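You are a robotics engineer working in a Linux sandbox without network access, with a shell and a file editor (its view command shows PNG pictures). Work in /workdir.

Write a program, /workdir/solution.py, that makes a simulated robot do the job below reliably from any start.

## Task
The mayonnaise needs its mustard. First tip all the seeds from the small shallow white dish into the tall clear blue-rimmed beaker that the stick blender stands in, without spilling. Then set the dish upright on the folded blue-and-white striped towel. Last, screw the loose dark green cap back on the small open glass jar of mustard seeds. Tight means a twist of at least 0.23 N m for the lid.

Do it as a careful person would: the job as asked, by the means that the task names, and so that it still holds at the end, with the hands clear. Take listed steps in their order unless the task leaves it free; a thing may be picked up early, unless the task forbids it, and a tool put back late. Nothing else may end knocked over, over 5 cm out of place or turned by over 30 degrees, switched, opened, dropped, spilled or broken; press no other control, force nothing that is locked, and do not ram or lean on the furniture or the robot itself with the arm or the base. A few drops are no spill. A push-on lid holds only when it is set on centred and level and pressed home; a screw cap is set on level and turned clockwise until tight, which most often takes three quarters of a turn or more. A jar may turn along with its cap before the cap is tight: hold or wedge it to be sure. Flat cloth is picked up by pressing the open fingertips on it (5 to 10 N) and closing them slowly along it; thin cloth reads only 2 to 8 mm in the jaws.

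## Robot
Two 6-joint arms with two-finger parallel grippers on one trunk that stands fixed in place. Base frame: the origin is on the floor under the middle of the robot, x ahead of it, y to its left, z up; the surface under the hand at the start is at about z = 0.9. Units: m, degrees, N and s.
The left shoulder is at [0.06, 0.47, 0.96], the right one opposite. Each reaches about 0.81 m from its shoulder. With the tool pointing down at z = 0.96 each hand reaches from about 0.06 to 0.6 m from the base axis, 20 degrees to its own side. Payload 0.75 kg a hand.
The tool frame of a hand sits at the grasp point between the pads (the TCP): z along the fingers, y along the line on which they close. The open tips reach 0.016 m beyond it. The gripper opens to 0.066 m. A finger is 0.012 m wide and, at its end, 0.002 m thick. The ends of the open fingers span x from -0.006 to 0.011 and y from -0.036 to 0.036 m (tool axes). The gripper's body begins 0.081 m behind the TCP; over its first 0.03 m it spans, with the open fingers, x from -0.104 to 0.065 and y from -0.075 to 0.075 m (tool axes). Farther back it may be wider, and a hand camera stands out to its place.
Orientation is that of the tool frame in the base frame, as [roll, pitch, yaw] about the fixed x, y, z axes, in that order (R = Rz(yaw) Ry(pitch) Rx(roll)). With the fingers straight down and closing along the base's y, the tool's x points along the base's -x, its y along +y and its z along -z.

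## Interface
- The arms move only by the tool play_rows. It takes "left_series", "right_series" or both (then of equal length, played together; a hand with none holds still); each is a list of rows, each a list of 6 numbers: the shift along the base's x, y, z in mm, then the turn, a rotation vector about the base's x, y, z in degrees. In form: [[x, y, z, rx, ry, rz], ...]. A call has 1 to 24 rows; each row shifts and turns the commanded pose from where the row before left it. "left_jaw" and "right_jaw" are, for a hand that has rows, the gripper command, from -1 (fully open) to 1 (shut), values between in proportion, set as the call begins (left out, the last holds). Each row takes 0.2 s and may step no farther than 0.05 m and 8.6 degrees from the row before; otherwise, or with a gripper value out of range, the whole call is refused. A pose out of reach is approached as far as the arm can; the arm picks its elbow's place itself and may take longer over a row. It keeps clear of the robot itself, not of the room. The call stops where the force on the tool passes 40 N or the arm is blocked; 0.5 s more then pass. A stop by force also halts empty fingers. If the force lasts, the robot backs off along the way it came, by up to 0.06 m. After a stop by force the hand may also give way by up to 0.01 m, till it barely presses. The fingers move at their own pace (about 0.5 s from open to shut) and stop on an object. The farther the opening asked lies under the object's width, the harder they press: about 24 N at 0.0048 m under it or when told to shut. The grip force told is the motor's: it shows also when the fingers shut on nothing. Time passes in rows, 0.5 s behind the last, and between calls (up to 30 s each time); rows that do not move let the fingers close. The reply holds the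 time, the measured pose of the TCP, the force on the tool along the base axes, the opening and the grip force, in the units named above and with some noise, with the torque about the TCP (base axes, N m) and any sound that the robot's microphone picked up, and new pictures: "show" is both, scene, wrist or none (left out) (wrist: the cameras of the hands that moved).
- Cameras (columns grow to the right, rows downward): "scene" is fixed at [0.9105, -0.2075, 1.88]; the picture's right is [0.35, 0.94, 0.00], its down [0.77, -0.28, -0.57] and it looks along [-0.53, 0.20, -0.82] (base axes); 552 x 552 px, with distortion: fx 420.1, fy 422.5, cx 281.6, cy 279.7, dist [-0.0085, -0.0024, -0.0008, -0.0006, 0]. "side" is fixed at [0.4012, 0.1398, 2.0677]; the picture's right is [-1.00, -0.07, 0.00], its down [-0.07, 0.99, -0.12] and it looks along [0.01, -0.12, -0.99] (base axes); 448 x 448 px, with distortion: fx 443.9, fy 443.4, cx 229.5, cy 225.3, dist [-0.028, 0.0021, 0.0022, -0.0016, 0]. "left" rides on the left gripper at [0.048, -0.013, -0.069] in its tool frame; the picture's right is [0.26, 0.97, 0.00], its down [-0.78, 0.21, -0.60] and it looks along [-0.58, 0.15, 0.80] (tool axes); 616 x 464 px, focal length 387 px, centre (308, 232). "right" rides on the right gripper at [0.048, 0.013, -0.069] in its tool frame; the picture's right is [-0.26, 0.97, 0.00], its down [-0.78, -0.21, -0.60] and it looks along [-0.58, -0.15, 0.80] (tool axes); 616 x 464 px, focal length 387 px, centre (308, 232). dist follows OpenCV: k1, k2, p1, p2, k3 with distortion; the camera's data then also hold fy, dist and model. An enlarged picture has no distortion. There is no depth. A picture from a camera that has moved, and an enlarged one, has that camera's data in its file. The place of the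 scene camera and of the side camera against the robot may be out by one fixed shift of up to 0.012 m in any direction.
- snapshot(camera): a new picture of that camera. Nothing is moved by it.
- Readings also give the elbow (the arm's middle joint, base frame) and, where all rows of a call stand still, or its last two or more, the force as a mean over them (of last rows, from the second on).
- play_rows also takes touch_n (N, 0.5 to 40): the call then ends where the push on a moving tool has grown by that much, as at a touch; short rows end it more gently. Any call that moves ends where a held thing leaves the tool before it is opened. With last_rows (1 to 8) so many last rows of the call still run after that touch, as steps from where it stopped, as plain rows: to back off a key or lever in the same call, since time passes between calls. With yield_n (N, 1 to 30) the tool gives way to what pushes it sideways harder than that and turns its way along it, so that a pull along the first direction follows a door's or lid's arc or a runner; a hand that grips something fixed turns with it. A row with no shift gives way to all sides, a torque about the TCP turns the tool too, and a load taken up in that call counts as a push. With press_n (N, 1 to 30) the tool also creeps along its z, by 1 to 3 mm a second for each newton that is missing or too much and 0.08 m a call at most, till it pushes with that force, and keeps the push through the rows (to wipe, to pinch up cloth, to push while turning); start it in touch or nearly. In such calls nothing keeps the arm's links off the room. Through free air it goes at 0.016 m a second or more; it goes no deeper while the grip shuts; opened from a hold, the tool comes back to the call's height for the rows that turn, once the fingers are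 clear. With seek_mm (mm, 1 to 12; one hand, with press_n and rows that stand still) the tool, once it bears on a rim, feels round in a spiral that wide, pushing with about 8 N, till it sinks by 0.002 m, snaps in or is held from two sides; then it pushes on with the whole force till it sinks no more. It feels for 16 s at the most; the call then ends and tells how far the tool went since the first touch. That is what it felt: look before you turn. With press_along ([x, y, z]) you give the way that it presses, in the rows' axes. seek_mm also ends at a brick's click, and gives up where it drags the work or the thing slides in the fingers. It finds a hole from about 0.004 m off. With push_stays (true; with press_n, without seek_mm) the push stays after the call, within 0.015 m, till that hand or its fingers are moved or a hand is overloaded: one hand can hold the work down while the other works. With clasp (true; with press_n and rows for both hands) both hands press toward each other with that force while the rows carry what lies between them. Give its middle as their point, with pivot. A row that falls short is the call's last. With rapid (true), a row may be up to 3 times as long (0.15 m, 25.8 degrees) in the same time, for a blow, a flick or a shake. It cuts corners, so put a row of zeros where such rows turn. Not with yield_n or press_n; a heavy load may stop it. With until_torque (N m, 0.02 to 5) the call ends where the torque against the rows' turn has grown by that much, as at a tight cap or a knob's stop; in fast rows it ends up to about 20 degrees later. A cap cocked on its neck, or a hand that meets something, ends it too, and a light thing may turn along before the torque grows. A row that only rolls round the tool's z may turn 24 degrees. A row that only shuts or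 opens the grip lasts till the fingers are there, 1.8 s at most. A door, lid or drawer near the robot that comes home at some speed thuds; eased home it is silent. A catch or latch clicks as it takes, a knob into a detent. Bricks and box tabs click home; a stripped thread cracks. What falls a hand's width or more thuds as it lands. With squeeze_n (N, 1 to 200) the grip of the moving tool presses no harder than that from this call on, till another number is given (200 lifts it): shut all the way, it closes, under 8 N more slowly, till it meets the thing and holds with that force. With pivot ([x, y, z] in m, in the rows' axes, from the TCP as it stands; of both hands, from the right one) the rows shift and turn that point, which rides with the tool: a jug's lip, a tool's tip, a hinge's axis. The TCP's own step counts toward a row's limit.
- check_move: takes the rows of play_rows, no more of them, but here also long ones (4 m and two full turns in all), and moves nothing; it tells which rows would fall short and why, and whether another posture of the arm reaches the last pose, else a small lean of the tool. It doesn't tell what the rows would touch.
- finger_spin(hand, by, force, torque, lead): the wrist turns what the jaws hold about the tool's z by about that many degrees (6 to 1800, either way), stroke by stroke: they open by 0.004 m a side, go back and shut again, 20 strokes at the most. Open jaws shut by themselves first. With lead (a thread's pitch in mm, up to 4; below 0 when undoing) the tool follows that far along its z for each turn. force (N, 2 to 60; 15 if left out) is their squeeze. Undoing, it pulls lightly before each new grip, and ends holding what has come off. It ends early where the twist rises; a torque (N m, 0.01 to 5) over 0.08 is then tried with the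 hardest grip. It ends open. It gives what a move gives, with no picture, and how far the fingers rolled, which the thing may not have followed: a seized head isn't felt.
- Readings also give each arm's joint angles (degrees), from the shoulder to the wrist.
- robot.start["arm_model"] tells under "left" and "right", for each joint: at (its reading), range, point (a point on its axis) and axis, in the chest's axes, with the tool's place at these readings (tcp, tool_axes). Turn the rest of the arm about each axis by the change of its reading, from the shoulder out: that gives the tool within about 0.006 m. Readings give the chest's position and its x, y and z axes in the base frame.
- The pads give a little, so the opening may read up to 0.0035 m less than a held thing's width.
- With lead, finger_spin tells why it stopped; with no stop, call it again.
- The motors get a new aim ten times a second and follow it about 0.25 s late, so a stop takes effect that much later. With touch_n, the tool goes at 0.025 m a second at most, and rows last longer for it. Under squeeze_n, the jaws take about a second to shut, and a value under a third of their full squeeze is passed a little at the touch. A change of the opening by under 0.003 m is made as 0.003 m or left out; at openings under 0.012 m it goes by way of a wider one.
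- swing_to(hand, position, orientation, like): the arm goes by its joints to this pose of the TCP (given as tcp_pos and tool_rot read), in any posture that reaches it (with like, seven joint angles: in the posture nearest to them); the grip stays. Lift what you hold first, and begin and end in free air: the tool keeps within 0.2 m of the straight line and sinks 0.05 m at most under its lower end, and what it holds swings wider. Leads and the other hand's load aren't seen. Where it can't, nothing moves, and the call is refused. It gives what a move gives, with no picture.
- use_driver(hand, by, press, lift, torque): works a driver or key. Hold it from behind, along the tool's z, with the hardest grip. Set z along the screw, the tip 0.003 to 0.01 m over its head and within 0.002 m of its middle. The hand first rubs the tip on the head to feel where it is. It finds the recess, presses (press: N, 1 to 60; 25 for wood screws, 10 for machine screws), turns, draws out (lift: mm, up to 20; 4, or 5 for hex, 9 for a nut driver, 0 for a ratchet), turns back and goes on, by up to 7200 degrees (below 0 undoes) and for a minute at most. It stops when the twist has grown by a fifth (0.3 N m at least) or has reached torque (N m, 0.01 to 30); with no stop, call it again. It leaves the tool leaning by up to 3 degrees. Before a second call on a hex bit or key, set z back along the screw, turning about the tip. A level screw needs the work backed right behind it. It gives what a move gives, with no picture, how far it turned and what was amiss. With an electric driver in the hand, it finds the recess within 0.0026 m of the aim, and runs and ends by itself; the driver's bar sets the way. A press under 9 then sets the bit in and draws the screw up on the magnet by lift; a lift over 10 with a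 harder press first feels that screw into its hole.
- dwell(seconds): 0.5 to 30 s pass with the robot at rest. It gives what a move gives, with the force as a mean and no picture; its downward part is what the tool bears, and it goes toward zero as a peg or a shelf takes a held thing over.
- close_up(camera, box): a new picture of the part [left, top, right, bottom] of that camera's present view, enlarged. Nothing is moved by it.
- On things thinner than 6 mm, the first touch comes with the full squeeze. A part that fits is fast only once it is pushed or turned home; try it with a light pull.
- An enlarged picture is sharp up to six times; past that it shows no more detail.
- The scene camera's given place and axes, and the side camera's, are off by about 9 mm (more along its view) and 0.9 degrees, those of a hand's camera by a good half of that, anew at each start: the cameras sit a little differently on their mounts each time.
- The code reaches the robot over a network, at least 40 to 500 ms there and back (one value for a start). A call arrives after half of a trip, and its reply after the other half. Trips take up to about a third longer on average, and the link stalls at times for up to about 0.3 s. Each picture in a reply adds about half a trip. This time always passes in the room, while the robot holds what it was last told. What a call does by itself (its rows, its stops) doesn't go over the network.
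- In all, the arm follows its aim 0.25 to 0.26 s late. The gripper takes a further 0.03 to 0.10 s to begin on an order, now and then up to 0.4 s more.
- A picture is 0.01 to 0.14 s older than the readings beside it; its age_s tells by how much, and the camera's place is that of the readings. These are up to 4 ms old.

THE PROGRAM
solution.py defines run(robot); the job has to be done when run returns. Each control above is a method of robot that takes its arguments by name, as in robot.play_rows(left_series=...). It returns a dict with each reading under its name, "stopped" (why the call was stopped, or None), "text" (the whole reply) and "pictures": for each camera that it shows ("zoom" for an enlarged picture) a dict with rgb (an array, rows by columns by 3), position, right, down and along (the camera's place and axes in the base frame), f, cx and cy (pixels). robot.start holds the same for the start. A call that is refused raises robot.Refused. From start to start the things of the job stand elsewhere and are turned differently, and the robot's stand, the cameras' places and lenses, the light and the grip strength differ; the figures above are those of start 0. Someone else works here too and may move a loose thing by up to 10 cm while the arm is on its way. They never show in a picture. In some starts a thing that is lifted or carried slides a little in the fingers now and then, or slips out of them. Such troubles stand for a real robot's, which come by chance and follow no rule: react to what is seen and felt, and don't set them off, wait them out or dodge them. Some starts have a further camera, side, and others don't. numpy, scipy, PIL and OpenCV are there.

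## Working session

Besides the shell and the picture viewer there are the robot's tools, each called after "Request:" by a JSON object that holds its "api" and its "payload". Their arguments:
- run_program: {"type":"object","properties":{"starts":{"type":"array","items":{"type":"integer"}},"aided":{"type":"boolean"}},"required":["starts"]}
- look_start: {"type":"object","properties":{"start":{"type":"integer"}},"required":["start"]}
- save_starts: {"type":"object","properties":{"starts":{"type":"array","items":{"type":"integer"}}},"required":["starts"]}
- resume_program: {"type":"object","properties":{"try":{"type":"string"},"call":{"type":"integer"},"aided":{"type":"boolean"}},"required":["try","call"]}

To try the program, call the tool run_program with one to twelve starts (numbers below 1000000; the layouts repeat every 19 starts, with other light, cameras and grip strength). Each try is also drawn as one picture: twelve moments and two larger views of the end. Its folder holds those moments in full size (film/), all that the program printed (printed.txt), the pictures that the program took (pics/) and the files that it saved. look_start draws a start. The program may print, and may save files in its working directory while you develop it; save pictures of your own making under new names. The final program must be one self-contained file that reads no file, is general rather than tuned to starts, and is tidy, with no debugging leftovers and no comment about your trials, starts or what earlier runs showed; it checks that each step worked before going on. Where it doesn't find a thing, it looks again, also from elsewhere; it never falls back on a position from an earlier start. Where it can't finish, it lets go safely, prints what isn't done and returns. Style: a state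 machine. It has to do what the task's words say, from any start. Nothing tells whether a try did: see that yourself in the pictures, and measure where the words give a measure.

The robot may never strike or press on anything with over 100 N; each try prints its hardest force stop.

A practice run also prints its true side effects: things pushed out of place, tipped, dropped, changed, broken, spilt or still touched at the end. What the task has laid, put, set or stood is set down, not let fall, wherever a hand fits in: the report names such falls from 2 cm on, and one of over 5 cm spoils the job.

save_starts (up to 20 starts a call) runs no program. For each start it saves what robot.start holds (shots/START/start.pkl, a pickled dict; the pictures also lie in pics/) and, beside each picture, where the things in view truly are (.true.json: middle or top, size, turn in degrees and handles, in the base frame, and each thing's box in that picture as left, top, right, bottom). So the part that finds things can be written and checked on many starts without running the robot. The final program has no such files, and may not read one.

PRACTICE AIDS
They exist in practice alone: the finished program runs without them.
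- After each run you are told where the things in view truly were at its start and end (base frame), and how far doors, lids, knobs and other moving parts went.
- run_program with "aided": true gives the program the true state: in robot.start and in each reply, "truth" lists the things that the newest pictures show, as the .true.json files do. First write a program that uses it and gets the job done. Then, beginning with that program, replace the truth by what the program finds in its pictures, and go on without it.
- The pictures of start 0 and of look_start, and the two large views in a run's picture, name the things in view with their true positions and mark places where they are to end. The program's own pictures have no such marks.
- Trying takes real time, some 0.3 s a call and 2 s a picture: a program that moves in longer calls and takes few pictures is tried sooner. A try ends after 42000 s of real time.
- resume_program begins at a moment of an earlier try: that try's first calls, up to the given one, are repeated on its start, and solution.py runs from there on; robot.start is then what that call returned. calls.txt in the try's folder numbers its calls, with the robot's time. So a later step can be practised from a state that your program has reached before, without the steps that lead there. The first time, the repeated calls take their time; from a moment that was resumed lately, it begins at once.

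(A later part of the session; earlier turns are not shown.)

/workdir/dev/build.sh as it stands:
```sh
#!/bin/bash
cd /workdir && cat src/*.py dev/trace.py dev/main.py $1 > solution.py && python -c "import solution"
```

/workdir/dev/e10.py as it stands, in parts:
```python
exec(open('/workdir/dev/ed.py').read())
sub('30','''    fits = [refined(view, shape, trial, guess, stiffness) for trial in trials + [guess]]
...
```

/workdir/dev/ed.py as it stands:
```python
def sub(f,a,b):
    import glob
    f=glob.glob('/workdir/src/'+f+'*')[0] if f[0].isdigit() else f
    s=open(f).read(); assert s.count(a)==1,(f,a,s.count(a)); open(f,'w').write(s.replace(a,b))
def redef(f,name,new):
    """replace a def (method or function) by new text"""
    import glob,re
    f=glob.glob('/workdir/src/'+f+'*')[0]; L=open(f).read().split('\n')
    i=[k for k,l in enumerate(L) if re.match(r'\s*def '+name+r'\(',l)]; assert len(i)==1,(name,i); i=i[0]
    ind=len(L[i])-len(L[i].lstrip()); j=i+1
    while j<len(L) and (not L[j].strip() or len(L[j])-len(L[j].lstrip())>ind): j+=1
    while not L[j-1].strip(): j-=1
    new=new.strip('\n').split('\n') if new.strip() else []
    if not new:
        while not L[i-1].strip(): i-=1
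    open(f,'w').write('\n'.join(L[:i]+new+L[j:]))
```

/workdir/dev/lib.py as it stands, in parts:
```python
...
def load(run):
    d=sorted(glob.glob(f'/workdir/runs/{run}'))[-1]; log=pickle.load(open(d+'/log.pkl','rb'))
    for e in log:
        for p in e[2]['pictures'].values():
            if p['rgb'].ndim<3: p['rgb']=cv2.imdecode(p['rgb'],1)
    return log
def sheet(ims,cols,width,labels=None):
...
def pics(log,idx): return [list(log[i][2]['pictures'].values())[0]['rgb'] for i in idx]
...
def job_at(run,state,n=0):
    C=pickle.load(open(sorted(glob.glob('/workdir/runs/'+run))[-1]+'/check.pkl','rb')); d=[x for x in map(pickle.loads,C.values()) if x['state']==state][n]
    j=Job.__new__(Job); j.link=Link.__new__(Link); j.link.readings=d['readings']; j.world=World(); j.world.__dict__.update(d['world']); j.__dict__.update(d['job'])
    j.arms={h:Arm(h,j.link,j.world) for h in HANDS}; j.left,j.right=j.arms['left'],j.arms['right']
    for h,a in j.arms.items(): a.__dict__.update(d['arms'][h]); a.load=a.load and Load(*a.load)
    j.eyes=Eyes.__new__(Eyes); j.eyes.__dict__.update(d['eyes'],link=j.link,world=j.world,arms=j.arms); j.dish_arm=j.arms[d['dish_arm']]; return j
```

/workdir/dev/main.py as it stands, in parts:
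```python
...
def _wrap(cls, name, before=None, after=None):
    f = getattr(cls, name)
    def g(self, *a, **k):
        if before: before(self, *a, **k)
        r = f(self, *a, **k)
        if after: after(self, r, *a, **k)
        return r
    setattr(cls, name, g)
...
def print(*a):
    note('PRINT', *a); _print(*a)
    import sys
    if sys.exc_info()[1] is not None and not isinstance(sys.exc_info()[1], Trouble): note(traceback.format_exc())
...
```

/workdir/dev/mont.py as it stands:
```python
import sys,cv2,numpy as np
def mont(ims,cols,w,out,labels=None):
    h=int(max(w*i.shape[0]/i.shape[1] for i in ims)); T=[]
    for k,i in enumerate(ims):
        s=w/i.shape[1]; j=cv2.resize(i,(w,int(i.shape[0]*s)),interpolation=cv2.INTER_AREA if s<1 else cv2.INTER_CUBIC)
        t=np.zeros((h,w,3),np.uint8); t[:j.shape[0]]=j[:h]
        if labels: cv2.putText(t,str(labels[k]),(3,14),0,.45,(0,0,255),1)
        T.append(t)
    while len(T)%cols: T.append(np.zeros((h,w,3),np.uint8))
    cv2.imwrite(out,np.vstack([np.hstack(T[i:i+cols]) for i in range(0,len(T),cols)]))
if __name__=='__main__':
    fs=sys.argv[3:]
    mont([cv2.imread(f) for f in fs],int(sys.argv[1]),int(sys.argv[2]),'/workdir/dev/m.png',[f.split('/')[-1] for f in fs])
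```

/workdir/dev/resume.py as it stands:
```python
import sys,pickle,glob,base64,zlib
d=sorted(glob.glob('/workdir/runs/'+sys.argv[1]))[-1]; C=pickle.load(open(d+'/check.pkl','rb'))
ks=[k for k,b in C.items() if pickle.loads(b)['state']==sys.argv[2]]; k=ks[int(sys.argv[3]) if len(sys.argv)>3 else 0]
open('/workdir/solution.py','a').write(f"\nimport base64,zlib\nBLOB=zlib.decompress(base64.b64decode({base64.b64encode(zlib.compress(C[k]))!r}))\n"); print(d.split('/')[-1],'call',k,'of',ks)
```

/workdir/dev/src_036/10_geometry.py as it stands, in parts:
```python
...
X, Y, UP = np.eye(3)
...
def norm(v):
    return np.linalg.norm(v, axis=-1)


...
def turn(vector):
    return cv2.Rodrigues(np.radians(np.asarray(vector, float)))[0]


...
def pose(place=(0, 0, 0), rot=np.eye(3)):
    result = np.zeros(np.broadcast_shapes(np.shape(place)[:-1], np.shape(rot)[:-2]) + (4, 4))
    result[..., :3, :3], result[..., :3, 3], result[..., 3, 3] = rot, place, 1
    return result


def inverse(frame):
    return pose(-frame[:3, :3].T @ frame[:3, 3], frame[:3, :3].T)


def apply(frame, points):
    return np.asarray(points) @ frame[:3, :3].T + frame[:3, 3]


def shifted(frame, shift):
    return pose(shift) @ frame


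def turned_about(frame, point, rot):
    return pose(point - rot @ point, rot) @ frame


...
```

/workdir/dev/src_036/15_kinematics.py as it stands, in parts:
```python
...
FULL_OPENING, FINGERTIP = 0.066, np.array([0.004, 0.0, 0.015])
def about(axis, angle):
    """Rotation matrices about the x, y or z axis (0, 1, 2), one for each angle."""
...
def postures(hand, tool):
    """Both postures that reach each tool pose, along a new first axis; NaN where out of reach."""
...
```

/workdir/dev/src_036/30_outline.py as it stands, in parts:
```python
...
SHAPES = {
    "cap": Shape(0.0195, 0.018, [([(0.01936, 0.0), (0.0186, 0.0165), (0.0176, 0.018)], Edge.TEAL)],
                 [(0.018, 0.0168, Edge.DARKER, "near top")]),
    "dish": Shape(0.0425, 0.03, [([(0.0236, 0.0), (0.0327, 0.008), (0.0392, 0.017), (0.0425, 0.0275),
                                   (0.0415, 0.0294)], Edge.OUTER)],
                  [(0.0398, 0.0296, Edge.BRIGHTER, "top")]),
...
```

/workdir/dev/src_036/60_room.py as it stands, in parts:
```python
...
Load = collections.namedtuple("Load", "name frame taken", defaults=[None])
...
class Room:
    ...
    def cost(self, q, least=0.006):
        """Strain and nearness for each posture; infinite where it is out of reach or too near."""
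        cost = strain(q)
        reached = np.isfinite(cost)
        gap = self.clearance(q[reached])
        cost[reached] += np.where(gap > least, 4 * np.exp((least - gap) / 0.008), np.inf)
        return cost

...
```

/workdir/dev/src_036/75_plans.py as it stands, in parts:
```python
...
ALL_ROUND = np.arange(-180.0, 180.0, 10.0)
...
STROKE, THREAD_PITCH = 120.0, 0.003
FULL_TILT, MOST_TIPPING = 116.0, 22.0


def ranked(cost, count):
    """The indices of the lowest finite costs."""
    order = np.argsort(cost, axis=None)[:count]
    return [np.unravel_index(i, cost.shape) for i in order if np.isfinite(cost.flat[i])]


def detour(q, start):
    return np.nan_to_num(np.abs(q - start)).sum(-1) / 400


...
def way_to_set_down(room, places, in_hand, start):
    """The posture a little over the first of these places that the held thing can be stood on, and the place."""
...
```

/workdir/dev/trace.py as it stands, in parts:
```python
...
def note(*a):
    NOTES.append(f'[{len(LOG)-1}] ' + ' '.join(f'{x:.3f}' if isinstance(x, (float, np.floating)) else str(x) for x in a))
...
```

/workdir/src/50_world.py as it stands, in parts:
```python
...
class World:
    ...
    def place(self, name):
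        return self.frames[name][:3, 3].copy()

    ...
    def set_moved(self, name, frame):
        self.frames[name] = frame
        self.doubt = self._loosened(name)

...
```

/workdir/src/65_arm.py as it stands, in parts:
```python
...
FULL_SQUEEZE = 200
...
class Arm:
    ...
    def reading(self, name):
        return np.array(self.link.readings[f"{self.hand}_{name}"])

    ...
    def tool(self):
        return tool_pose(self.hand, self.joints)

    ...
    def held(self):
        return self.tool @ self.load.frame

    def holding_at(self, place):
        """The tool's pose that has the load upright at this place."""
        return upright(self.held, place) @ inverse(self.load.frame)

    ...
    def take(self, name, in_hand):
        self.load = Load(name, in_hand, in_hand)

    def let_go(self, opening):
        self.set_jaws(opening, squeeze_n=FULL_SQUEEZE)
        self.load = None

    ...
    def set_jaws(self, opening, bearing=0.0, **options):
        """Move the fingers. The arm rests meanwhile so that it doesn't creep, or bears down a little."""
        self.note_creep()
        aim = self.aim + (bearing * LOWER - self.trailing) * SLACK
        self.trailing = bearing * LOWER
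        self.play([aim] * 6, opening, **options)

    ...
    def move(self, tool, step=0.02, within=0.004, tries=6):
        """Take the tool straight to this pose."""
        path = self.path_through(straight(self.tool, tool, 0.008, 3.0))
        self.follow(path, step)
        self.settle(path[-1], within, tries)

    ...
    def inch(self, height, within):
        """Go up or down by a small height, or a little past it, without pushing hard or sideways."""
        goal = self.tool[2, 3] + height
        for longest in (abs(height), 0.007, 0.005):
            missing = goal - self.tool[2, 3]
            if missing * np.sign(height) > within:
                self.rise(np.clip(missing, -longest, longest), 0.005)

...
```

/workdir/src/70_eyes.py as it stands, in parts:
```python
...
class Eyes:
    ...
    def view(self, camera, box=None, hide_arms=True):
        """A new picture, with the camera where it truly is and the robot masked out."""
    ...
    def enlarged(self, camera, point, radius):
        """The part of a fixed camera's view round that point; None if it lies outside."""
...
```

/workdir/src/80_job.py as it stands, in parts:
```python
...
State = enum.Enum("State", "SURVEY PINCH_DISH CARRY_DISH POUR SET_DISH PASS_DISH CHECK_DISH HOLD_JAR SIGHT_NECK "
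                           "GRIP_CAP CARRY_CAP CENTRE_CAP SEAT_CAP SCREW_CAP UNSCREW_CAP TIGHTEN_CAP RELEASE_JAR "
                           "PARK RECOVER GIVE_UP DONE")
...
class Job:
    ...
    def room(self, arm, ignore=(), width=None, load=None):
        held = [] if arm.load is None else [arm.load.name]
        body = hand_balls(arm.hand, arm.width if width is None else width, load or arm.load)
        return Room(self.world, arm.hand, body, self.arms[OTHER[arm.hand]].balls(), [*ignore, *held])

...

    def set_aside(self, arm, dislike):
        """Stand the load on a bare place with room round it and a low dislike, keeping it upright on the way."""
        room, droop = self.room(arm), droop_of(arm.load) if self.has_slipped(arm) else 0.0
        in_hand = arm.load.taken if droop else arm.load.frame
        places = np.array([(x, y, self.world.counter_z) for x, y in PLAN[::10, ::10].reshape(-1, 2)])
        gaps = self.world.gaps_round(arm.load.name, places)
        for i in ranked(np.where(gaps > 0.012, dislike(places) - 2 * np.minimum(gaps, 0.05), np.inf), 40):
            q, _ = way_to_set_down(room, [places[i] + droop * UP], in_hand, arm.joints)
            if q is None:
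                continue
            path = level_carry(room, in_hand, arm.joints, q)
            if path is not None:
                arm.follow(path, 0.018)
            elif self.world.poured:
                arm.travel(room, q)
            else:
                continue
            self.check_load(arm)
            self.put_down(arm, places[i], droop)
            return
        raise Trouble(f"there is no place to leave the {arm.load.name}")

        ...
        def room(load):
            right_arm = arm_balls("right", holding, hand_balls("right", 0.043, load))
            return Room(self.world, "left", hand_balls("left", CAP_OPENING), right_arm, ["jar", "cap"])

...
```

View /workdir/dev/m.png

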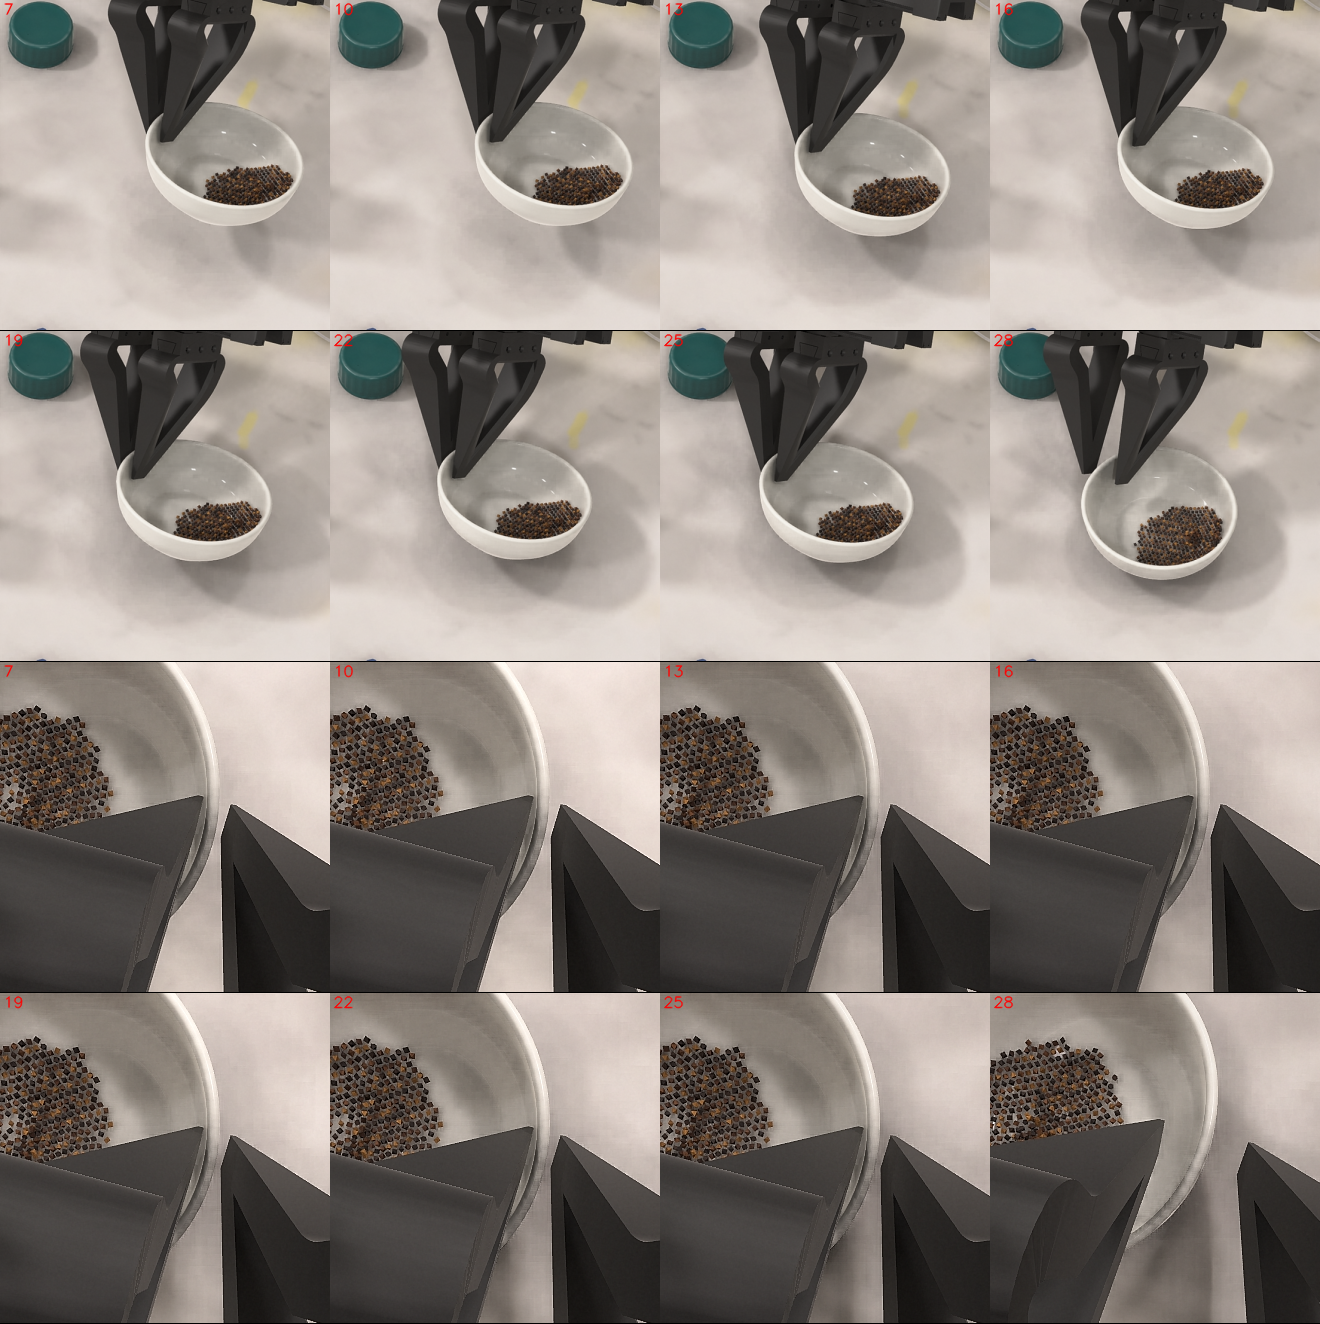

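```bash
cd /workdir && cat > dev/x_step.py <<'EOF'

def put_down(self, arm, place, droop=0.0):
    def shot(s):
        self.eyes.enlarged('scene', place + 0.02 * UP, 0.07); self.eyes.view('left'); note(s, 'w', arm.width * 1e3, 'F', arm.reading('grip_force'), arm.tool[:3, 3], 'low', (apply(arm.tool @ seen, SHAPES['dish'].parts[0][0])[:, 2].min() - place[2]) * 1e3)
    note('droop', droop, place); seen = arm.load.frame
    arm.take("dish", arm.load.taken)
    down = arm.holding_at(place)
    landing = shifted(down, droop * (UP + 0.8 * arm.held[:3, 0]))
    arm.move(shifted(landing, 0.012 * UP), 0.008, tries=0); shot('near')
    arm.inch(landing[2, 3] - arm.tool[2, 3] + 0.002, 0.002); shot('landed')
    arm.set_jaws(arm.width + 0.003, squeeze_n=FULL_SQUEEZE); shot('loose')
    arm.move(shifted(down, 0.008 * UP), 0.004, tries=0); shot('down')
    self.world.set_moved(arm.load.name, pose(place))
    arm.let_go(arm.width + 0.01); shot('open')
    Job.pinch_dish = lambda self: State.DONE
Job.put_down = put_down
EOF
dev/build.sh dev/x_step.py; python dev/resume.py 036_start73 RECOVER
```

```text
036_start73 call 52 of [52]
```

Request:
{"api": "resume_program", "payload": {"try": "036_start73", "call": 52}}

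```text
start 73: the program ran to its end; ended at 96 s after 30 calls; force stops 0; side effects: none; picture: runs/039_start73/film.png
truly, at the start (base frame, m): dish of mustard seeds middle [0.5, 0.07, 0.915], turned -90.0 degrees; blending beaker middle [0.643, 0.228, 0.977], turned -90.0 degrees; folded tea towel middle [0.333, -0.101, 0.908], turned 21.0 degrees; mustard seed jar middle [0.318, 0.101, 0.95], turned 132.0 degrees; lid middle [0.42, 0.2, 0.909], turned -90.0 degrees; top drawer middle [0.479, 0.315, 0.78], slid to 0.0 (shut 0.0, open 0.475)
truly, at the end (base frame, m): dish of mustard seeds middle [0.468, 0.064, 0.915], turned -121.0 degrees; blending beaker middle [0.643, 0.228, 0.977], turned -90.0 degrees; folded tea towel middle [0.333, -0.101, 0.908], turned 21.0 degrees; mustard seed jar middle [0.318, 0.101, 0.95], turned 132.0 degrees; lid middle [0.42, 0.2, 0.909], turned -90.0 degrees
truly, parts that move: top drawer slides from 0 (shut) to 475 (open) mm: 0 at the start, 0 to 0 on the way, 0 at the end; blender turbo key slides from 0 (shut) to 2 (open) mm: -0 at the start, -0 to -0 on the way, -0 at the end; blender on key slides from 0 (shut) to 2 (open) mm: -0 at the start, -0 to -0 on the way, -0 at the end; speed dial turns from 0 (shut) to 160 (open) degrees: 0 at the start, 0 to 0 on the way, 0 at the end; second drawer slides from 0 (shut) to 475 (open) mm: 0 at the start, 0 to 0 on the way, 0 at the end
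Not done: tipping all the seeds into the beaker.
Not done: setting the dish on the towel.
Not done: screwing the cap tight.
```

```bash
cd /workdir && cut -c1-150 runs/039_start73/notes.txt | sed -n 3,10p; dev/build.sh dev/x_step.py; python dev/resume.py 036_start75 RECOVER
```

```text
[2] held dish m0.94 s0.56 w14.9 F14 tip 38 [0.488 0.073 1.092] tilt 35 | 
[4] held dish m0.91 s0.56 w14.6 F13 tip 37 [0.46  0.08  0.973] tilt 36 | 
[4] droop 0.034 [0.47   0.08   0.9008]
[7] near w 14.600 F 13.5 [0.4691 0.0907 0.9687] low 8.625
[10] landed w 14.600 F 13.1 [0.4699 0.0887 0.9614] low 1.049
[13] loose w 17.800 F 0.1 [0.4704 0.0883 0.9618] low 1.576
[16] down w 17.800 F 0.0 [0.4532 0.1117 0.9285] low -31.543
[19] open w 27.700 F 0.0 [0.4529 0.112  0.9283] low -31.690
036_start75 call 53 of [53]
```

Request:
{"api": "resume_program", "payload": {"try": "036_start75", "call": 53}}

```text
start 75: the program ran to its end; ended at 101 s after 33 calls; force stops 0; side effects: none; picture: runs/040_start75/film.png
truly, at the start (base frame, m): dish of mustard seeds middle [0.464, 0.104, 0.915], turned 76.0 degrees; blending beaker middle [0.643, 0.278, 0.977], turned -90.0 degrees; folded tea towel middle [0.365, -0.128, 0.908], turned 20.0 degrees; mustard seed jar middle [0.368, 0.138, 0.95], turned 143.0 degrees; lid middle [0.42, 0.25, 0.909], turned -90.0 degrees; top drawer middle [0.479, 0.365, 0.78], slid to 0.0 (shut 0.0, open 0.475); blender turbo key middle [0.695, 0.296, 1.203], slid to -0.0 (shut 0.0, open 0.002); blender shaft middle [0.67, 0.287, 1.0], turned -70.0 degrees; pestle middle [0.63, -0.62, 0.919], turned -10.0 degrees; blender on key middle [0.701, 0.298, 1.227], slid to -0.0 (shut 0.0, open 0.002); stick blender middle [0.719, 0.304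, 1.171], turned -70.0 degrees
truly, at the end (base frame, m): dish of mustard seeds middle [0.459, 0.032, 0.915], turned 47.0 degrees; blending beaker middle [0.643, 0.278, 0.977], turned -90.0 degrees; folded tea towel middle [0.365, -0.128, 0.908], turned 20.0 degrees; mustard seed jar middle [0.368, 0.138, 0.95], turned 143.0 degrees; lid middle [0.42, 0.25, 0.909], turned -90.0 degrees; blender turbo key middle [0.695, 0.296, 1.203], slid to -0.0 (shut 0.0, open 0.002); top drawer middle [0.479, 0.365, 0.78], slid to 0.0 (shut 0.0, open 0.475); pestle middle [0.63, -0.62, 0.919], turned -10.0 degrees; blender on key middle [0.701, 0.298, 1.227], slid to -0.0 (shut 0.0, open 0.002); blender shaft middle [0.67, 0.287, 1.0], turned -70.0 degrees; stick blender middle [0.719, 0.304, 1.171], turned -70.0 degrees
truly, parts that move: top drawer slides from 0 (shut) to 475 (open) mm: 0 at the start, 0 to 0 on the way, 0 at the end; blender turbo key slides from 0 (shut) to 2 (open) mm: -0 at the start, -0 to -0 on the way, -0 at the end; blender on key slides from 0 (shut) to 2 (open) mm: -0 at the start, -0 to -0 on the way, -0 at the end; speed dial turns from 0 (shut) to 160 (open) degrees: 0 at the start, 0 to 0 on the way, 0 at the end; socket switch turns from -9 (shut) to 9 (open) degrees: 9 at the start, 9 to 9 on the way, 9 at the end; second drawer slides from 0 (shut) to 475 (open) mm: 0 at the start, 0 to 0 on the way, 0 at the end; double base unit drawer slides from 0 (shut) to 475 (open) mm: 0 at the start, 0 to 0 on the way, 0 at the end
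Not done: tipping all the seeds into the beaker.
Not done: setting the dish on the towel.
Not done: screwing the cap tight.
```

```bash
cd /workdir && cut -c1-150 runs/040_start75/notes.txt | sed -n 3,10p; dev/build.sh dev/x_step.py; python dev/resume.py 033_start60 RECOVER
```

```text
[2] held dish m0.93 s0.52 w16.8 F14 tip 61 [0.442 0.123 1.069] tilt 62 | 
[4] held dish m0.98 s0.52 w16.8 F14 tip 61 [0.436 0.069 0.976] tilt 60 | 
[4] droop 0.056 [0.45   0.06   0.8987]
[7] near w 16.800 F 13.9 [0.462  0.0575 0.989 ] low 11.798
[12] landed w 16.800 F 13.9 [0.4653 0.0516 0.985 ] low 8.751
[15] loose w 19.900 F 0.1 [0.4673 0.0519 0.976 ] low -0.692
[19] down w 19.900 F 0.2 [0.4323 0.0891 0.918 ] low -59.647
[22] open w 29.600 F 0.2 [0.4329 0.0891 0.9196] low -57.841
033_start60 call 49 of [49, 57]
```

Request:
{"api": "resume_program", "payload": {"try": "033_start60", "call": 49}}

```text
start 60: the program ran to its end; ended at 97 s after 30 calls; force stops 0; side effects: none; picture: runs/041_start60/film.png
truly, at the start (base frame, m): dish of mustard seeds middle [0.478, 0.094, 0.915], turned -9.0 degrees; blending beaker middle [0.643, 0.278, 0.977], turned -90.0 degrees; folded tea towel middle [0.337, -0.087, 0.908], turned 43.0 degrees; mustard seed jar middle [0.334, 0.106, 0.95], turned 172.0 degrees; lid middle [0.42, 0.25, 0.909], turned -90.0 degrees; top drawer middle [0.479, 0.365, 0.78], slid to 0.0 (shut 0.0, open 0.475); blender turbo key middle [0.695, 0.296, 1.203], slid to -0.0 (shut 0.0, open 0.002); blender shaft middle [0.67, 0.287, 1.0], turned -70.0 degrees; blender on key middle [0.701, 0.298, 1.227], slid to -0.0 (shut 0.0, open 0.002); stick blender middle [0.719, 0.304, 1.171], turned -70.0 degrees; pestle middle [0.63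, -0.62, 0.919], turned -10.0 degrees
truly, at the end (base frame, m): dish of mustard seeds middle [0.448, 0.068, 0.915], turned -37.0 degrees; blending beaker middle [0.643, 0.278, 0.977], turned -90.0 degrees; folded tea towel middle [0.337, -0.087, 0.908], turned 43.0 degrees; mustard seed jar middle [0.334, 0.106, 0.95], turned 172.0 degrees; lid middle [0.42, 0.25, 0.909], turned -90.0 degrees; pestle middle [0.63, -0.62, 0.919], turned -10.0 degrees; top drawer middle [0.479, 0.365, 0.78], slid to 0.0 (shut 0.0, open 0.475); blender turbo key middle [0.695, 0.296, 1.203], slid to -0.0 (shut 0.0, open 0.002)
truly, parts that move: top drawer slides from 0 (shut) to 475 (open) mm: 0 at the start, 0 to 0 on the way, 0 at the end; blender turbo key slides from 0 (shut) to 2 (open) mm: -0 at the start, -0 to -0 on the way, -0 at the end; blender on key slides from 0 (shut) to 2 (open) mm: -0 at the start, -0 to -0 on the way, -0 at the end; speed dial turns from 0 (shut) to 160 (open) degrees: 0 at the start, 0 to 0 on the way, 0 at the end; socket switch turns from -9 (shut) to 9 (open) degrees: 9 at the start, 9 to 9 on the way, 9 at the end; double base unit drawer slides from 0 (shut) to 475 (open) mm: 0 at the start, 0 to 0 on the way, 0 at the end
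Not done: tipping all the seeds into the beaker.
Not done: setting the dish on the towel.
Not done: screwing the cap tight.
```

```bash
cd /workdir && cut -c1-150 runs/041_start60/notes.txt | sed -n 3,10p; cat > dev/steps.py <<'EOF'
exec(open('dev/lib.py').read())
ims=[]
for r in sys.argv[1:]:
    l=load(r); i=[i for i,e in enumerate(l[:-3]) if e[0]=='close_up'][-5:]; ims+=pics(l,i)
sheet(ims,5,300)
EOF
python dev/steps.py 039_start73 040_start75 041_start60
```

```text
[2] held dish m0.94 s0.62 w15.6 F13 tip 38 [0.466 0.096 1.09 ] tilt 37 | 
[4] held dish m0.96 s0.66 w15.6 F14 tip 39 [0.44  0.082 0.965] tilt 39 | 
[4] droop 0.036 [0.45 0.08 0.9 ]
[7] near w 14.800 F 11.4 [0.45   0.0909 0.9684] low 7.935
[10] landed w 14.800 F 12.1 [0.4514 0.088  0.9606] low 0.108
[13] loose w 17.900 F 0.1 [0.4516 0.0876 0.9608] low 0.279
[16] down w 18.200 F 0.7 [0.4324 0.1106 0.9279] low -32.604
[19] open w 28.100 F 0.0 [0.4325 0.1106 0.9284] low -31.915
```

View /workdir/dev/m.png

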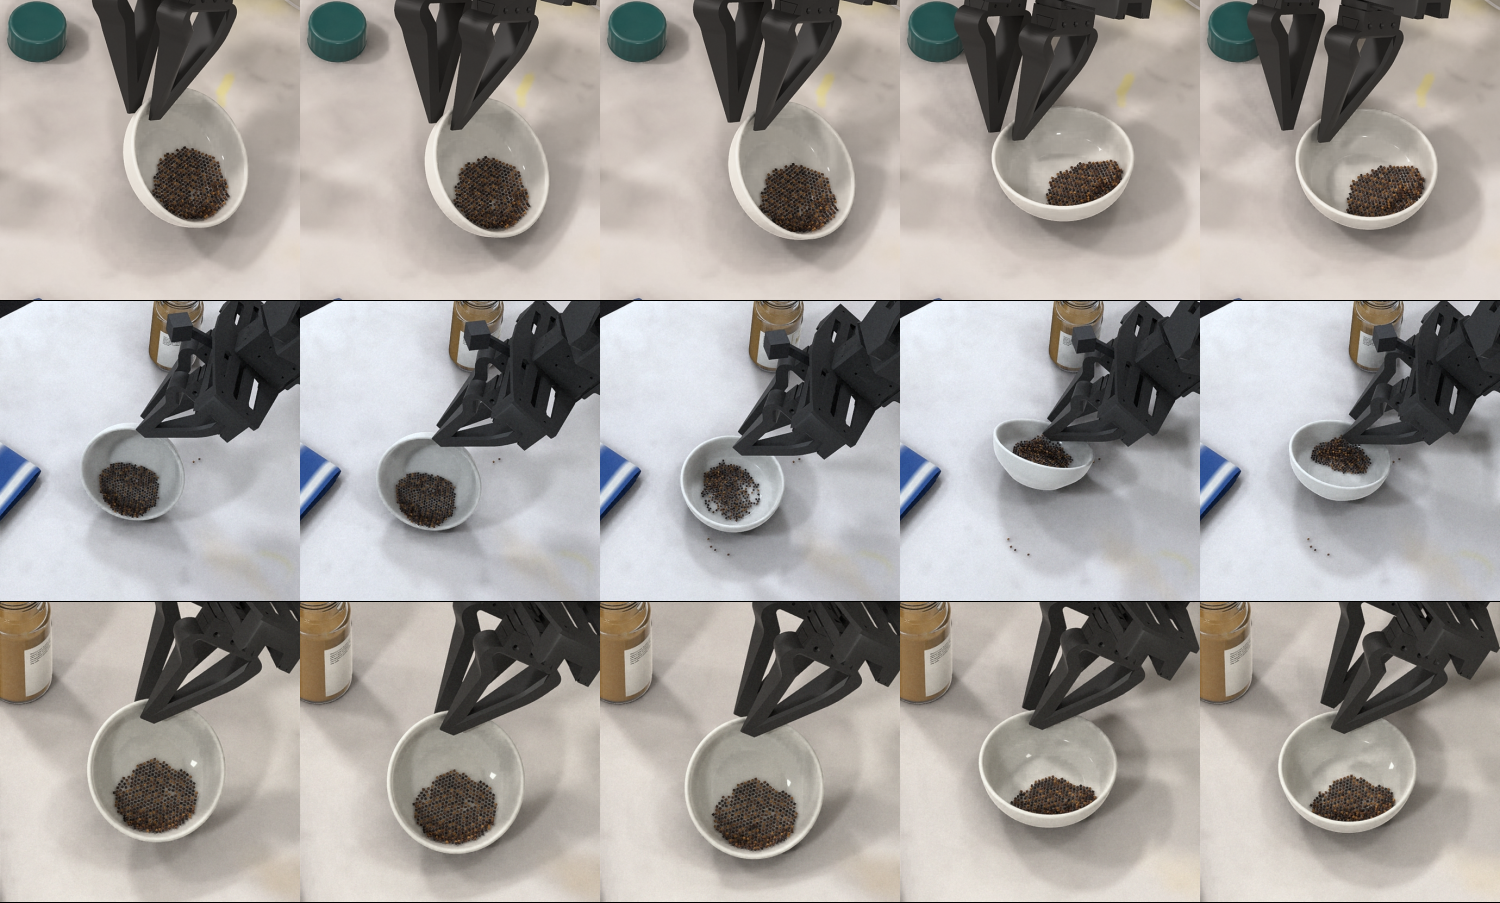

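```bash
cd /workdir && python - <<'EOF'
s=open('dev/x_step.py').read()
a=s.index("    landing ="); b=s.index("    arm.move(shifted(down, 0.008")
s=s[:a]+'''    slope = UP + 0.8 * arm.held[:3, 0]
    arm.move(shifted(down, (droop + 0.012) * slope), 0.008, tries=0); shot('near')
    arm.move(shifted(down, min(droop + 0.002, 0.042) * slope), 0.004, tries=0); shot('landed')
    arm.set_jaws(arm.width + 0.002, squeeze_n=FULL_SQUEEZE); shot('loose')
'''+s[b:]
open('dev/x_step.py','w').write(s)
EOF
dev/build.sh dev/x_step.py; python dev/resume.py 036_start75 RECOVER
```

```text
036_start75 call 53 of [53]
```

Request:
{"api": "resume_program", "payload": {"try": "036_start75", "call": 53}}

```text
start 75: the program ran to its end; ended at 133 s after 53 calls; force stops 0; side effects: seed dish tipped; seed dish is still touched; picture: runs/042_start75/film.png
truly, at the start (base frame, m): dish of mustard seeds middle [0.464, 0.104, 0.915], turned 76.0 degrees; blending beaker middle [0.643, 0.278, 0.977], turned -90.0 degrees; folded tea towel middle [0.365, -0.128, 0.908], turned 20.0 degrees; mustard seed jar middle [0.368, 0.138, 0.95], turned 143.0 degrees; lid middle [0.42, 0.25, 0.909], turned -90.0 degrees; top drawer middle [0.479, 0.365, 0.78], slid to 0.0 (shut 0.0, open 0.475); blender turbo key middle [0.695, 0.296, 1.203], slid to -0.0 (shut 0.0, open 0.002); blender shaft middle [0.67, 0.287, 1.0], turned -70.0 degrees; pestle middle [0.63, -0.62, 0.919], turned -10.0 degrees; blender on key middle [0.701, 0.298, 1.227], slid to -0.0 (shut 0.0, open 0.002); stick blender middle [0.719, 0.304, 1.171], turned -70.0 degrees
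truly, at the end (base frame, m): dish of mustard seeds middle [0.316, 0.46, 1.114], turned 5.0 degrees; blending beaker middle [0.643, 0.278, 0.977], turned -90.0 degrees; folded tea towel middle [0.365, -0.128, 0.908], turned 20.0 degrees; mustard seed jar middle [0.368, 0.138, 0.95], turned 143.0 degrees; lid middle [0.42, 0.25, 0.909], turned -90.0 degrees; blender turbo key middle [0.695, 0.296, 1.203], slid to -0.0 (shut 0.0, open 0.002); top drawer middle [0.479, 0.365, 0.78], slid to 0.0 (shut 0.0, open 0.475); blender shaft middle [0.67, 0.287, 1.0], turned -70.0 degrees; blender on key middle [0.701, 0.298, 1.227], slid to -0.0 (shut 0.0, open 0.002); stick blender middle [0.719, 0.304, 1.171], turned -70.0 degrees; pestle middle [0.63, -0.62, 0.919], turned -10.0 degrees
truly, parts that move: top drawer slides from 0 (shut) to 475 (open) mm: 0 at the start, 0 to 0 on the way, 0 at the end; blender turbo key slides from 0 (shut) to 2 (open) mm: -0 at the start, -0 to -0 on the way, -0 at the end; blender on key slides from 0 (shut) to 2 (open) mm: -0 at the start, -0 to -0 on the way, -0 at the end; speed dial turns from 0 (shut) to 160 (open) degrees: 0 at the start, 0 to 0 on the way, 0 at the end; double base unit drawer slides from 0 (shut) to 475 (open) mm: 0 at the start, 0 to 0 on the way, 0 at the end
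RECOVER: the left arm can't reach that far
RECOVER: the left arm can't reach that far
RECOVER: the left arm can't reach that far
RECOVER: the left arm can't reach that far
RECOVER: the left arm can't reach that far
RECOVER: the left arm can't reach that far
RECOVER: the left arm can't reach that far
RECOVER: the left arm can't reach that far
RECOVER: the left arm can't reach that far
RECOVER: the left arm can't reach that far
GIVE_UP: the left arm can't reach that far
Not done: tipping all the seeds into the beaker.
Not done: setting the dish on the towel.
Not done: screwing the cap tight.
```

```bash
cd /workdir && python - <<'EOF'
exec(open('dev/ed.py').read())
redef('75','way_to_set_down','''def way_to_set_down(room, places, in_hand, start, droop=0.0):
    """The posture a little over the first of these places that the held thing can be stood on, and the place."""
    stops = pose(np.array([0.012 * UP, 0.012 * UP + droop * ROLLING, 0.04 * UP + droop * ROLLING]))
    for place in places:
        q = postures(room.hand, pose(place, about(2, ALL_ROUND)[:, None]) @ stops @ inverse(in_hand))[0]
        q[np.abs(np.diff(q, axis=1)).max((1, 2)) > 40] = np.nan
        for i in ranked(room.cost(q).max(-1) + detour(q[:, -1], start), 1):
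            return q[i][-1], place
    return None, None
''')
sub('75','''FULL_TILT, MOST_TIPPING = 116.0, 22.0
''','''FULL_TILT, MOST_TIPPING = 116.0, 22.0
ROLLING = UP + 0.8 * X    # the way that the pinched rim goes, in the dish's frame, as the dish rolls onto its far side
''')
s=open('src/80_job.py').read()
a=s.index('    def put_down('); b=s.index('    def set_aside(')
s=s[:a]+'''    def put_down(self, arm, place, droop=0.0):
        """Stand the load level on the place below it, and let go."""
        if droop:
            self.roll_level(arm, place, droop)
        else:
            down = arm.holding_at(place)
            arm.move(shifted(down, 0.008 * UP), 0.012, within=0.003, tries=2)
            arm.move(down, 0.005, within=0.002, tries=1)
        self.world.set_moved(arm.load.name, pose(place))
        arm.let_go(arm.width + 0.015)

    @staticmethod
    def roll_level(arm, place, droop):
        """Land a drooping dish and lower it on the outer finger. Gripped, it would snap level and fling its seeds."""
        arm.take("dish", arm.load.taken)
        down, rolling = arm.holding_at(place), arm.held[:3, :3] @ ROLLING
        arm.move(shifted(down, droop * rolling + 0.012 * UP), 0.008, tries=0)
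        arm.move(shifted(down, droop * rolling + 0.003 * UP), 0.004, tries=0)
        if droop > 0.042:
            arm.move(shifted(down, 0.037 * rolling + 0.003 * UP), 0.004, tries=0)
        arm.set_jaws(arm.width + 0.002, squeeze_n=FULL_SQUEEZE)
        arm.move(shifted(down, 0.007 * UP), 0.004, tries=0)

'''+s[b:]
open('src/80_job.py','w').write(s)
sub('80','''        in_hand = arm.load.taken if droop else arm.load.frame
''','''        in_hand = arm.load.taken if droop else arm.load.frame
        landing = self.room(arm, load=Load(arm.load.name, in_hand))
''')
sub('80','way_to_set_down(room, [places[i] + droop * UP], in_hand, arm.joints)','way_to_set_down(landing, [places[i]], in_hand, arm.joints, droop)')
EOF
cat > dev/x_step.py <<'EOF'

_pd = Job.put_down
def put_down(self, arm, place, droop=0.0):
    def shot(*a, **k):
        self.eyes.enlarged('scene', place + 0.02 * UP, 0.07); note('w', arm.width * 1e3, 'F', arm.reading('grip_force'), arm.tool[:3, 3], 'low', (apply(arm.tool @ seen, SHAPES['dish'].parts[0][0])[:, 2].min() - place[2]) * 1e3)
    note('droop', droop, place); seen = arm.load.frame
    old = Arm.move, Arm.set_jaws; _wrap(Arm, 'move', None, shot); _wrap(Arm, 'set_jaws', None, shot)
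    try: _pd(self, arm, place, droop)
    finally: Arm.move, Arm.set_jaws = old
    Job.pinch_dish = lambda self: State.DONE
Job.put_down = put_down
EOF
python dev/lint.py; cat > dev/t47.py <<'EOF'
exec(open('dev/lib.py').read())
import time
for run,st,n in [('036_start73','RECOVER',0),('036_start75','RECOVER',0),('033_start60','RECOVER',0),('033_start65','RECOVER',0),('036_start70','RECOVER',0),('036_start79','RECOVER',0)]+[(f'037_start{s}','POUR',0) for s in range(81,88)]:
    j=job_at(run,st,n); w=j.world; arm=j.left
    if not isinstance(w.lean_votes,dict): w.lean_votes={0:w.lean_votes}
    if st=='POUR':
        t=arm.load.taken; arm.load=arm.load._replace(frame=turned_about(t@pose(-.003*UP),FINGERTIP,turn(55*t[:3,1])))
    arm.follow=lambda p,*a: print('  path',len(p),end=''); j.check_load=lambda a:0; j.put_down=lambda a,p,d: print('  from',a.held[:3,3].round(3),'to',p.round(3),'droop %.3f'%d,end='')
    place=arm.held[:3,3]; w.set_moved('dish',pose([*place[:2],w.counter_z])); t=time.time(); print(run,st,end='')
    try: j.set_aside(arm,lambda ps:1.7*norm(ps-place))
    except Trouble as e: print(e,end='')
    print(' %.1fs'%(time.time()-t))
EOF
python dev/t47.py;  dev/build.sh dev/x_step.py; python dev/resume.py 036_start75 RECOVER
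```

```text
unused ['__init__']
undefined set()
2258 lines
036_start73 RECOVER  path 16  from [0.479 0.075 1.077] to [0.47  0.08  0.901] droop 0.036 0.0s
036_start75 RECOVER  path 11  from [0.43  0.129 1.062] to [0.47  0.12  0.899] droop 0.056 0.0s
033_start60 RECOVER  path 15  from [0.459 0.1   1.078] to [0.45 0.06 0.9 ] droop 0.037 0.0s
033_start65 RECOVER  path 12  from [0.458 0.101 1.067] to [0.45 0.08 0.9 ] droop 0.046 0.0s
036_start70 RECOVER  path 6  from [0.465 0.126 0.913] to [0.47  0.12  0.899] droop 0.015 0.0s
036_start79 RECOVER  path 6  from [0.471 0.096 0.911] to [0.45  0.1   0.899] droop 0.014 0.0s
037_start81 POUR  path 12  from [0.543 0.225 1.058] to [0.49 0.18 0.9 ] droop 0.047 0.0s
037_start82 POUR  path 19  from [0.516 0.235 1.065] to [0.43  0.36  0.902] droop 0.047 0.1s
037_start83 POUR  path 25  from [0.537 0.177 1.064] to [0.43 0.1  0.9 ] droop 0.046 0.0s
037_start84 POUR  path 15  from [0.539 0.181 1.057] to [0.47  0.1   0.899] droop 0.048 0.0s
037_start85 POUR  path 18  from [0.528 0.247 1.058] to [0.45 0.16 0.9 ] droop 0.047 0.0s
037_start86 POUR  path 18  from [0.542 0.179 1.061] to [0.47  0.1   0.901] droop 0.046 0.0s
037_start87 POUR  path 13  from [0.539 0.226 1.058] to [0.47  0.16  0.899] droop 0.047 0.0s
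036_start75 call 53 of [53]
```

Request:
{"api": "resume_program", "payload": {"try": "036_start75", "call": 53}}

```text
start 75: the program ran to its end; ended at 495 s after 260 calls; force stops 0; side effects: none; picture: runs/043_start75/film.png
truly, at the start (base frame, m): dish of mustard seeds middle [0.464, 0.104, 0.915], turned 76.0 degrees; blending beaker middle [0.643, 0.278, 0.977], turned -90.0 degrees; folded tea towel middle [0.365, -0.128, 0.908], turned 20.0 degrees; mustard seed jar middle [0.368, 0.138, 0.95], turned 143.0 degrees; lid middle [0.42, 0.25, 0.909], turned -90.0 degrees; top drawer middle [0.479, 0.365, 0.78], slid to 0.0 (shut 0.0, open 0.475); blender turbo key middle [0.695, 0.296, 1.203], slid to -0.0 (shut 0.0, open 0.002); blender shaft middle [0.67, 0.287, 1.0], turned -70.0 degrees; pestle middle [0.63, -0.62, 0.919], turned -10.0 degrees; blender on key middle [0.701, 0.298, 1.227], slid to -0.0 (shut 0.0, open 0.002); stick blender middle [0.719, 0.304, 1.171], turned -70.0 degrees
truly, at the end (base frame, m): dish of mustard seeds middle [0.362, -0.124, 0.932], turned 106.0 degrees; blending beaker middle [0.643, 0.278, 0.977], turned -90.0 degrees; folded tea towel middle [0.365, -0.128, 0.908], turned 20.0 degrees; mustard seed jar middle [0.367, 0.141, 0.95], turned 143.0 degrees; lid middle [0.367, 0.141, 0.995], turned -26.0 degrees; blender turbo key middle [0.695, 0.296, 1.203], slid to -0.0 (shut 0.0, open 0.002); top drawer middle [0.479, 0.365, 0.78], slid to 0.0 (shut 0.0, open 0.475); blender on key middle [0.701, 0.298, 1.227], slid to -0.0 (shut 0.0, open 0.002); blender shaft middle [0.67, 0.287, 1.0], turned -70.0 degrees; stick blender middle [0.719, 0.304, 1.171], turned -70.0 degrees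; pestle middle [0.63, -0.62, 0.919], turned -10.0 degrees
truly, parts that move: top drawer slides from 0 (shut) to 475 (open) mm: 0 at the start, 0 to 0 on the way, 0 at the end; blender turbo key slides from 0 (shut) to 2 (open) mm: -0 at the start, -0 to -0 on the way, -0 at the end; blender on key slides from 0 (shut) to 2 (open) mm: -0 at the start, -0 to -0 on the way, -0 at the end; speed dial turns from 0 (shut) to 160 (open) degrees: 0 at the start, 0 to 0 on the way, 0 at the end; second drawer slides from 0 (shut) to 475 (open) mm: 0 at the start, 0 to 0 on the way, 0 at the end; double base unit drawer slides from 0 (shut) to 475 (open) mm: 0 at the start, 0 to 0 on the way, 0 at the end; socket switch turns from -9 (shut) to 9 (open) degrees: 9 at the start, 9 to 9 on the way, 9 at the end; third drawer slides from 0 (shut) to 475 (open) mm: 0 at the start, 0 to 0 on the way, 0 at the end
RECOVER: the left arm didn't get there: stopped in row 8 (left hand): the held thing left the tool; the commanded pose is now the measured one
The cap is tightened with 0.37 N m; it has turned by 393 degrees and sunk by 2.7 mm.
Done: tipping all the seeds into the beaker.
Done: setting the dish on the towel.
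Done: screwing the cap tight.
```

```bash
cd /workdir && cut -c1-150 runs/043_start75/notes.txt | sed -n 3,16p; python - <<'EOF'
exec(open('dev/lib.py').read())
l=load('043_start75'); i=[i for i,e in enumerate(l[:16]) if e[0]=='close_up']+[i for i,e in enumerate(l[:34]) if e[1].get('camera')=='left' and i>12][:2]+[len(l)-1]
sheet(pics(l,i)+pics(load('036_start75'),[-1]),3,500,i+['036'])
EOF
```

```text
[2] held dish m0.92 s0.52 w16.8 F14 tip 61 [0.442 0.123 1.069] tilt 62 | 
[4] held dish m0.98 s0.52 w16.8 F14 tip 61 [0.495 0.105 0.977] tilt 60 | 
[4] droop 0.056 [0.47   0.12   0.8987]
[6] w 16.800 F 13.9 [0.4814 0.1233 0.9918] low 13.880
[8] w 16.800 F 14.3 [0.4809 0.122  0.9843] low 6.686
[9] STOPPED play_rows stopped in row 8 (left hand): the held thing left the tool; the commanded pose is now the measured one
[9] PRINT RECOVER: the left arm didn't get there: stopped in row 8 (left hand): the held thing left the tool; the commanded pose is now the measured o
[9] ===== RECOVER t 77.100
[14] ===== PINCH_DISH t 88.000
[17] see dish left m0.97 s1.00 c0.43 [0.51  0.097 0.899] chi 1
[21] see dish left m0.95 s0.70 c0.04 [0.511 0.096 0.898] chi 1
[21] line up dish
[27] see dish left m0.94 s0.70 c0.24 [0.511 0.095 0.898] chi 2
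[40] held dish m0.89 s0.49 w9.7 F14 tip 2 [0.51  0.096 0.93 ] tilt 3 | 
```

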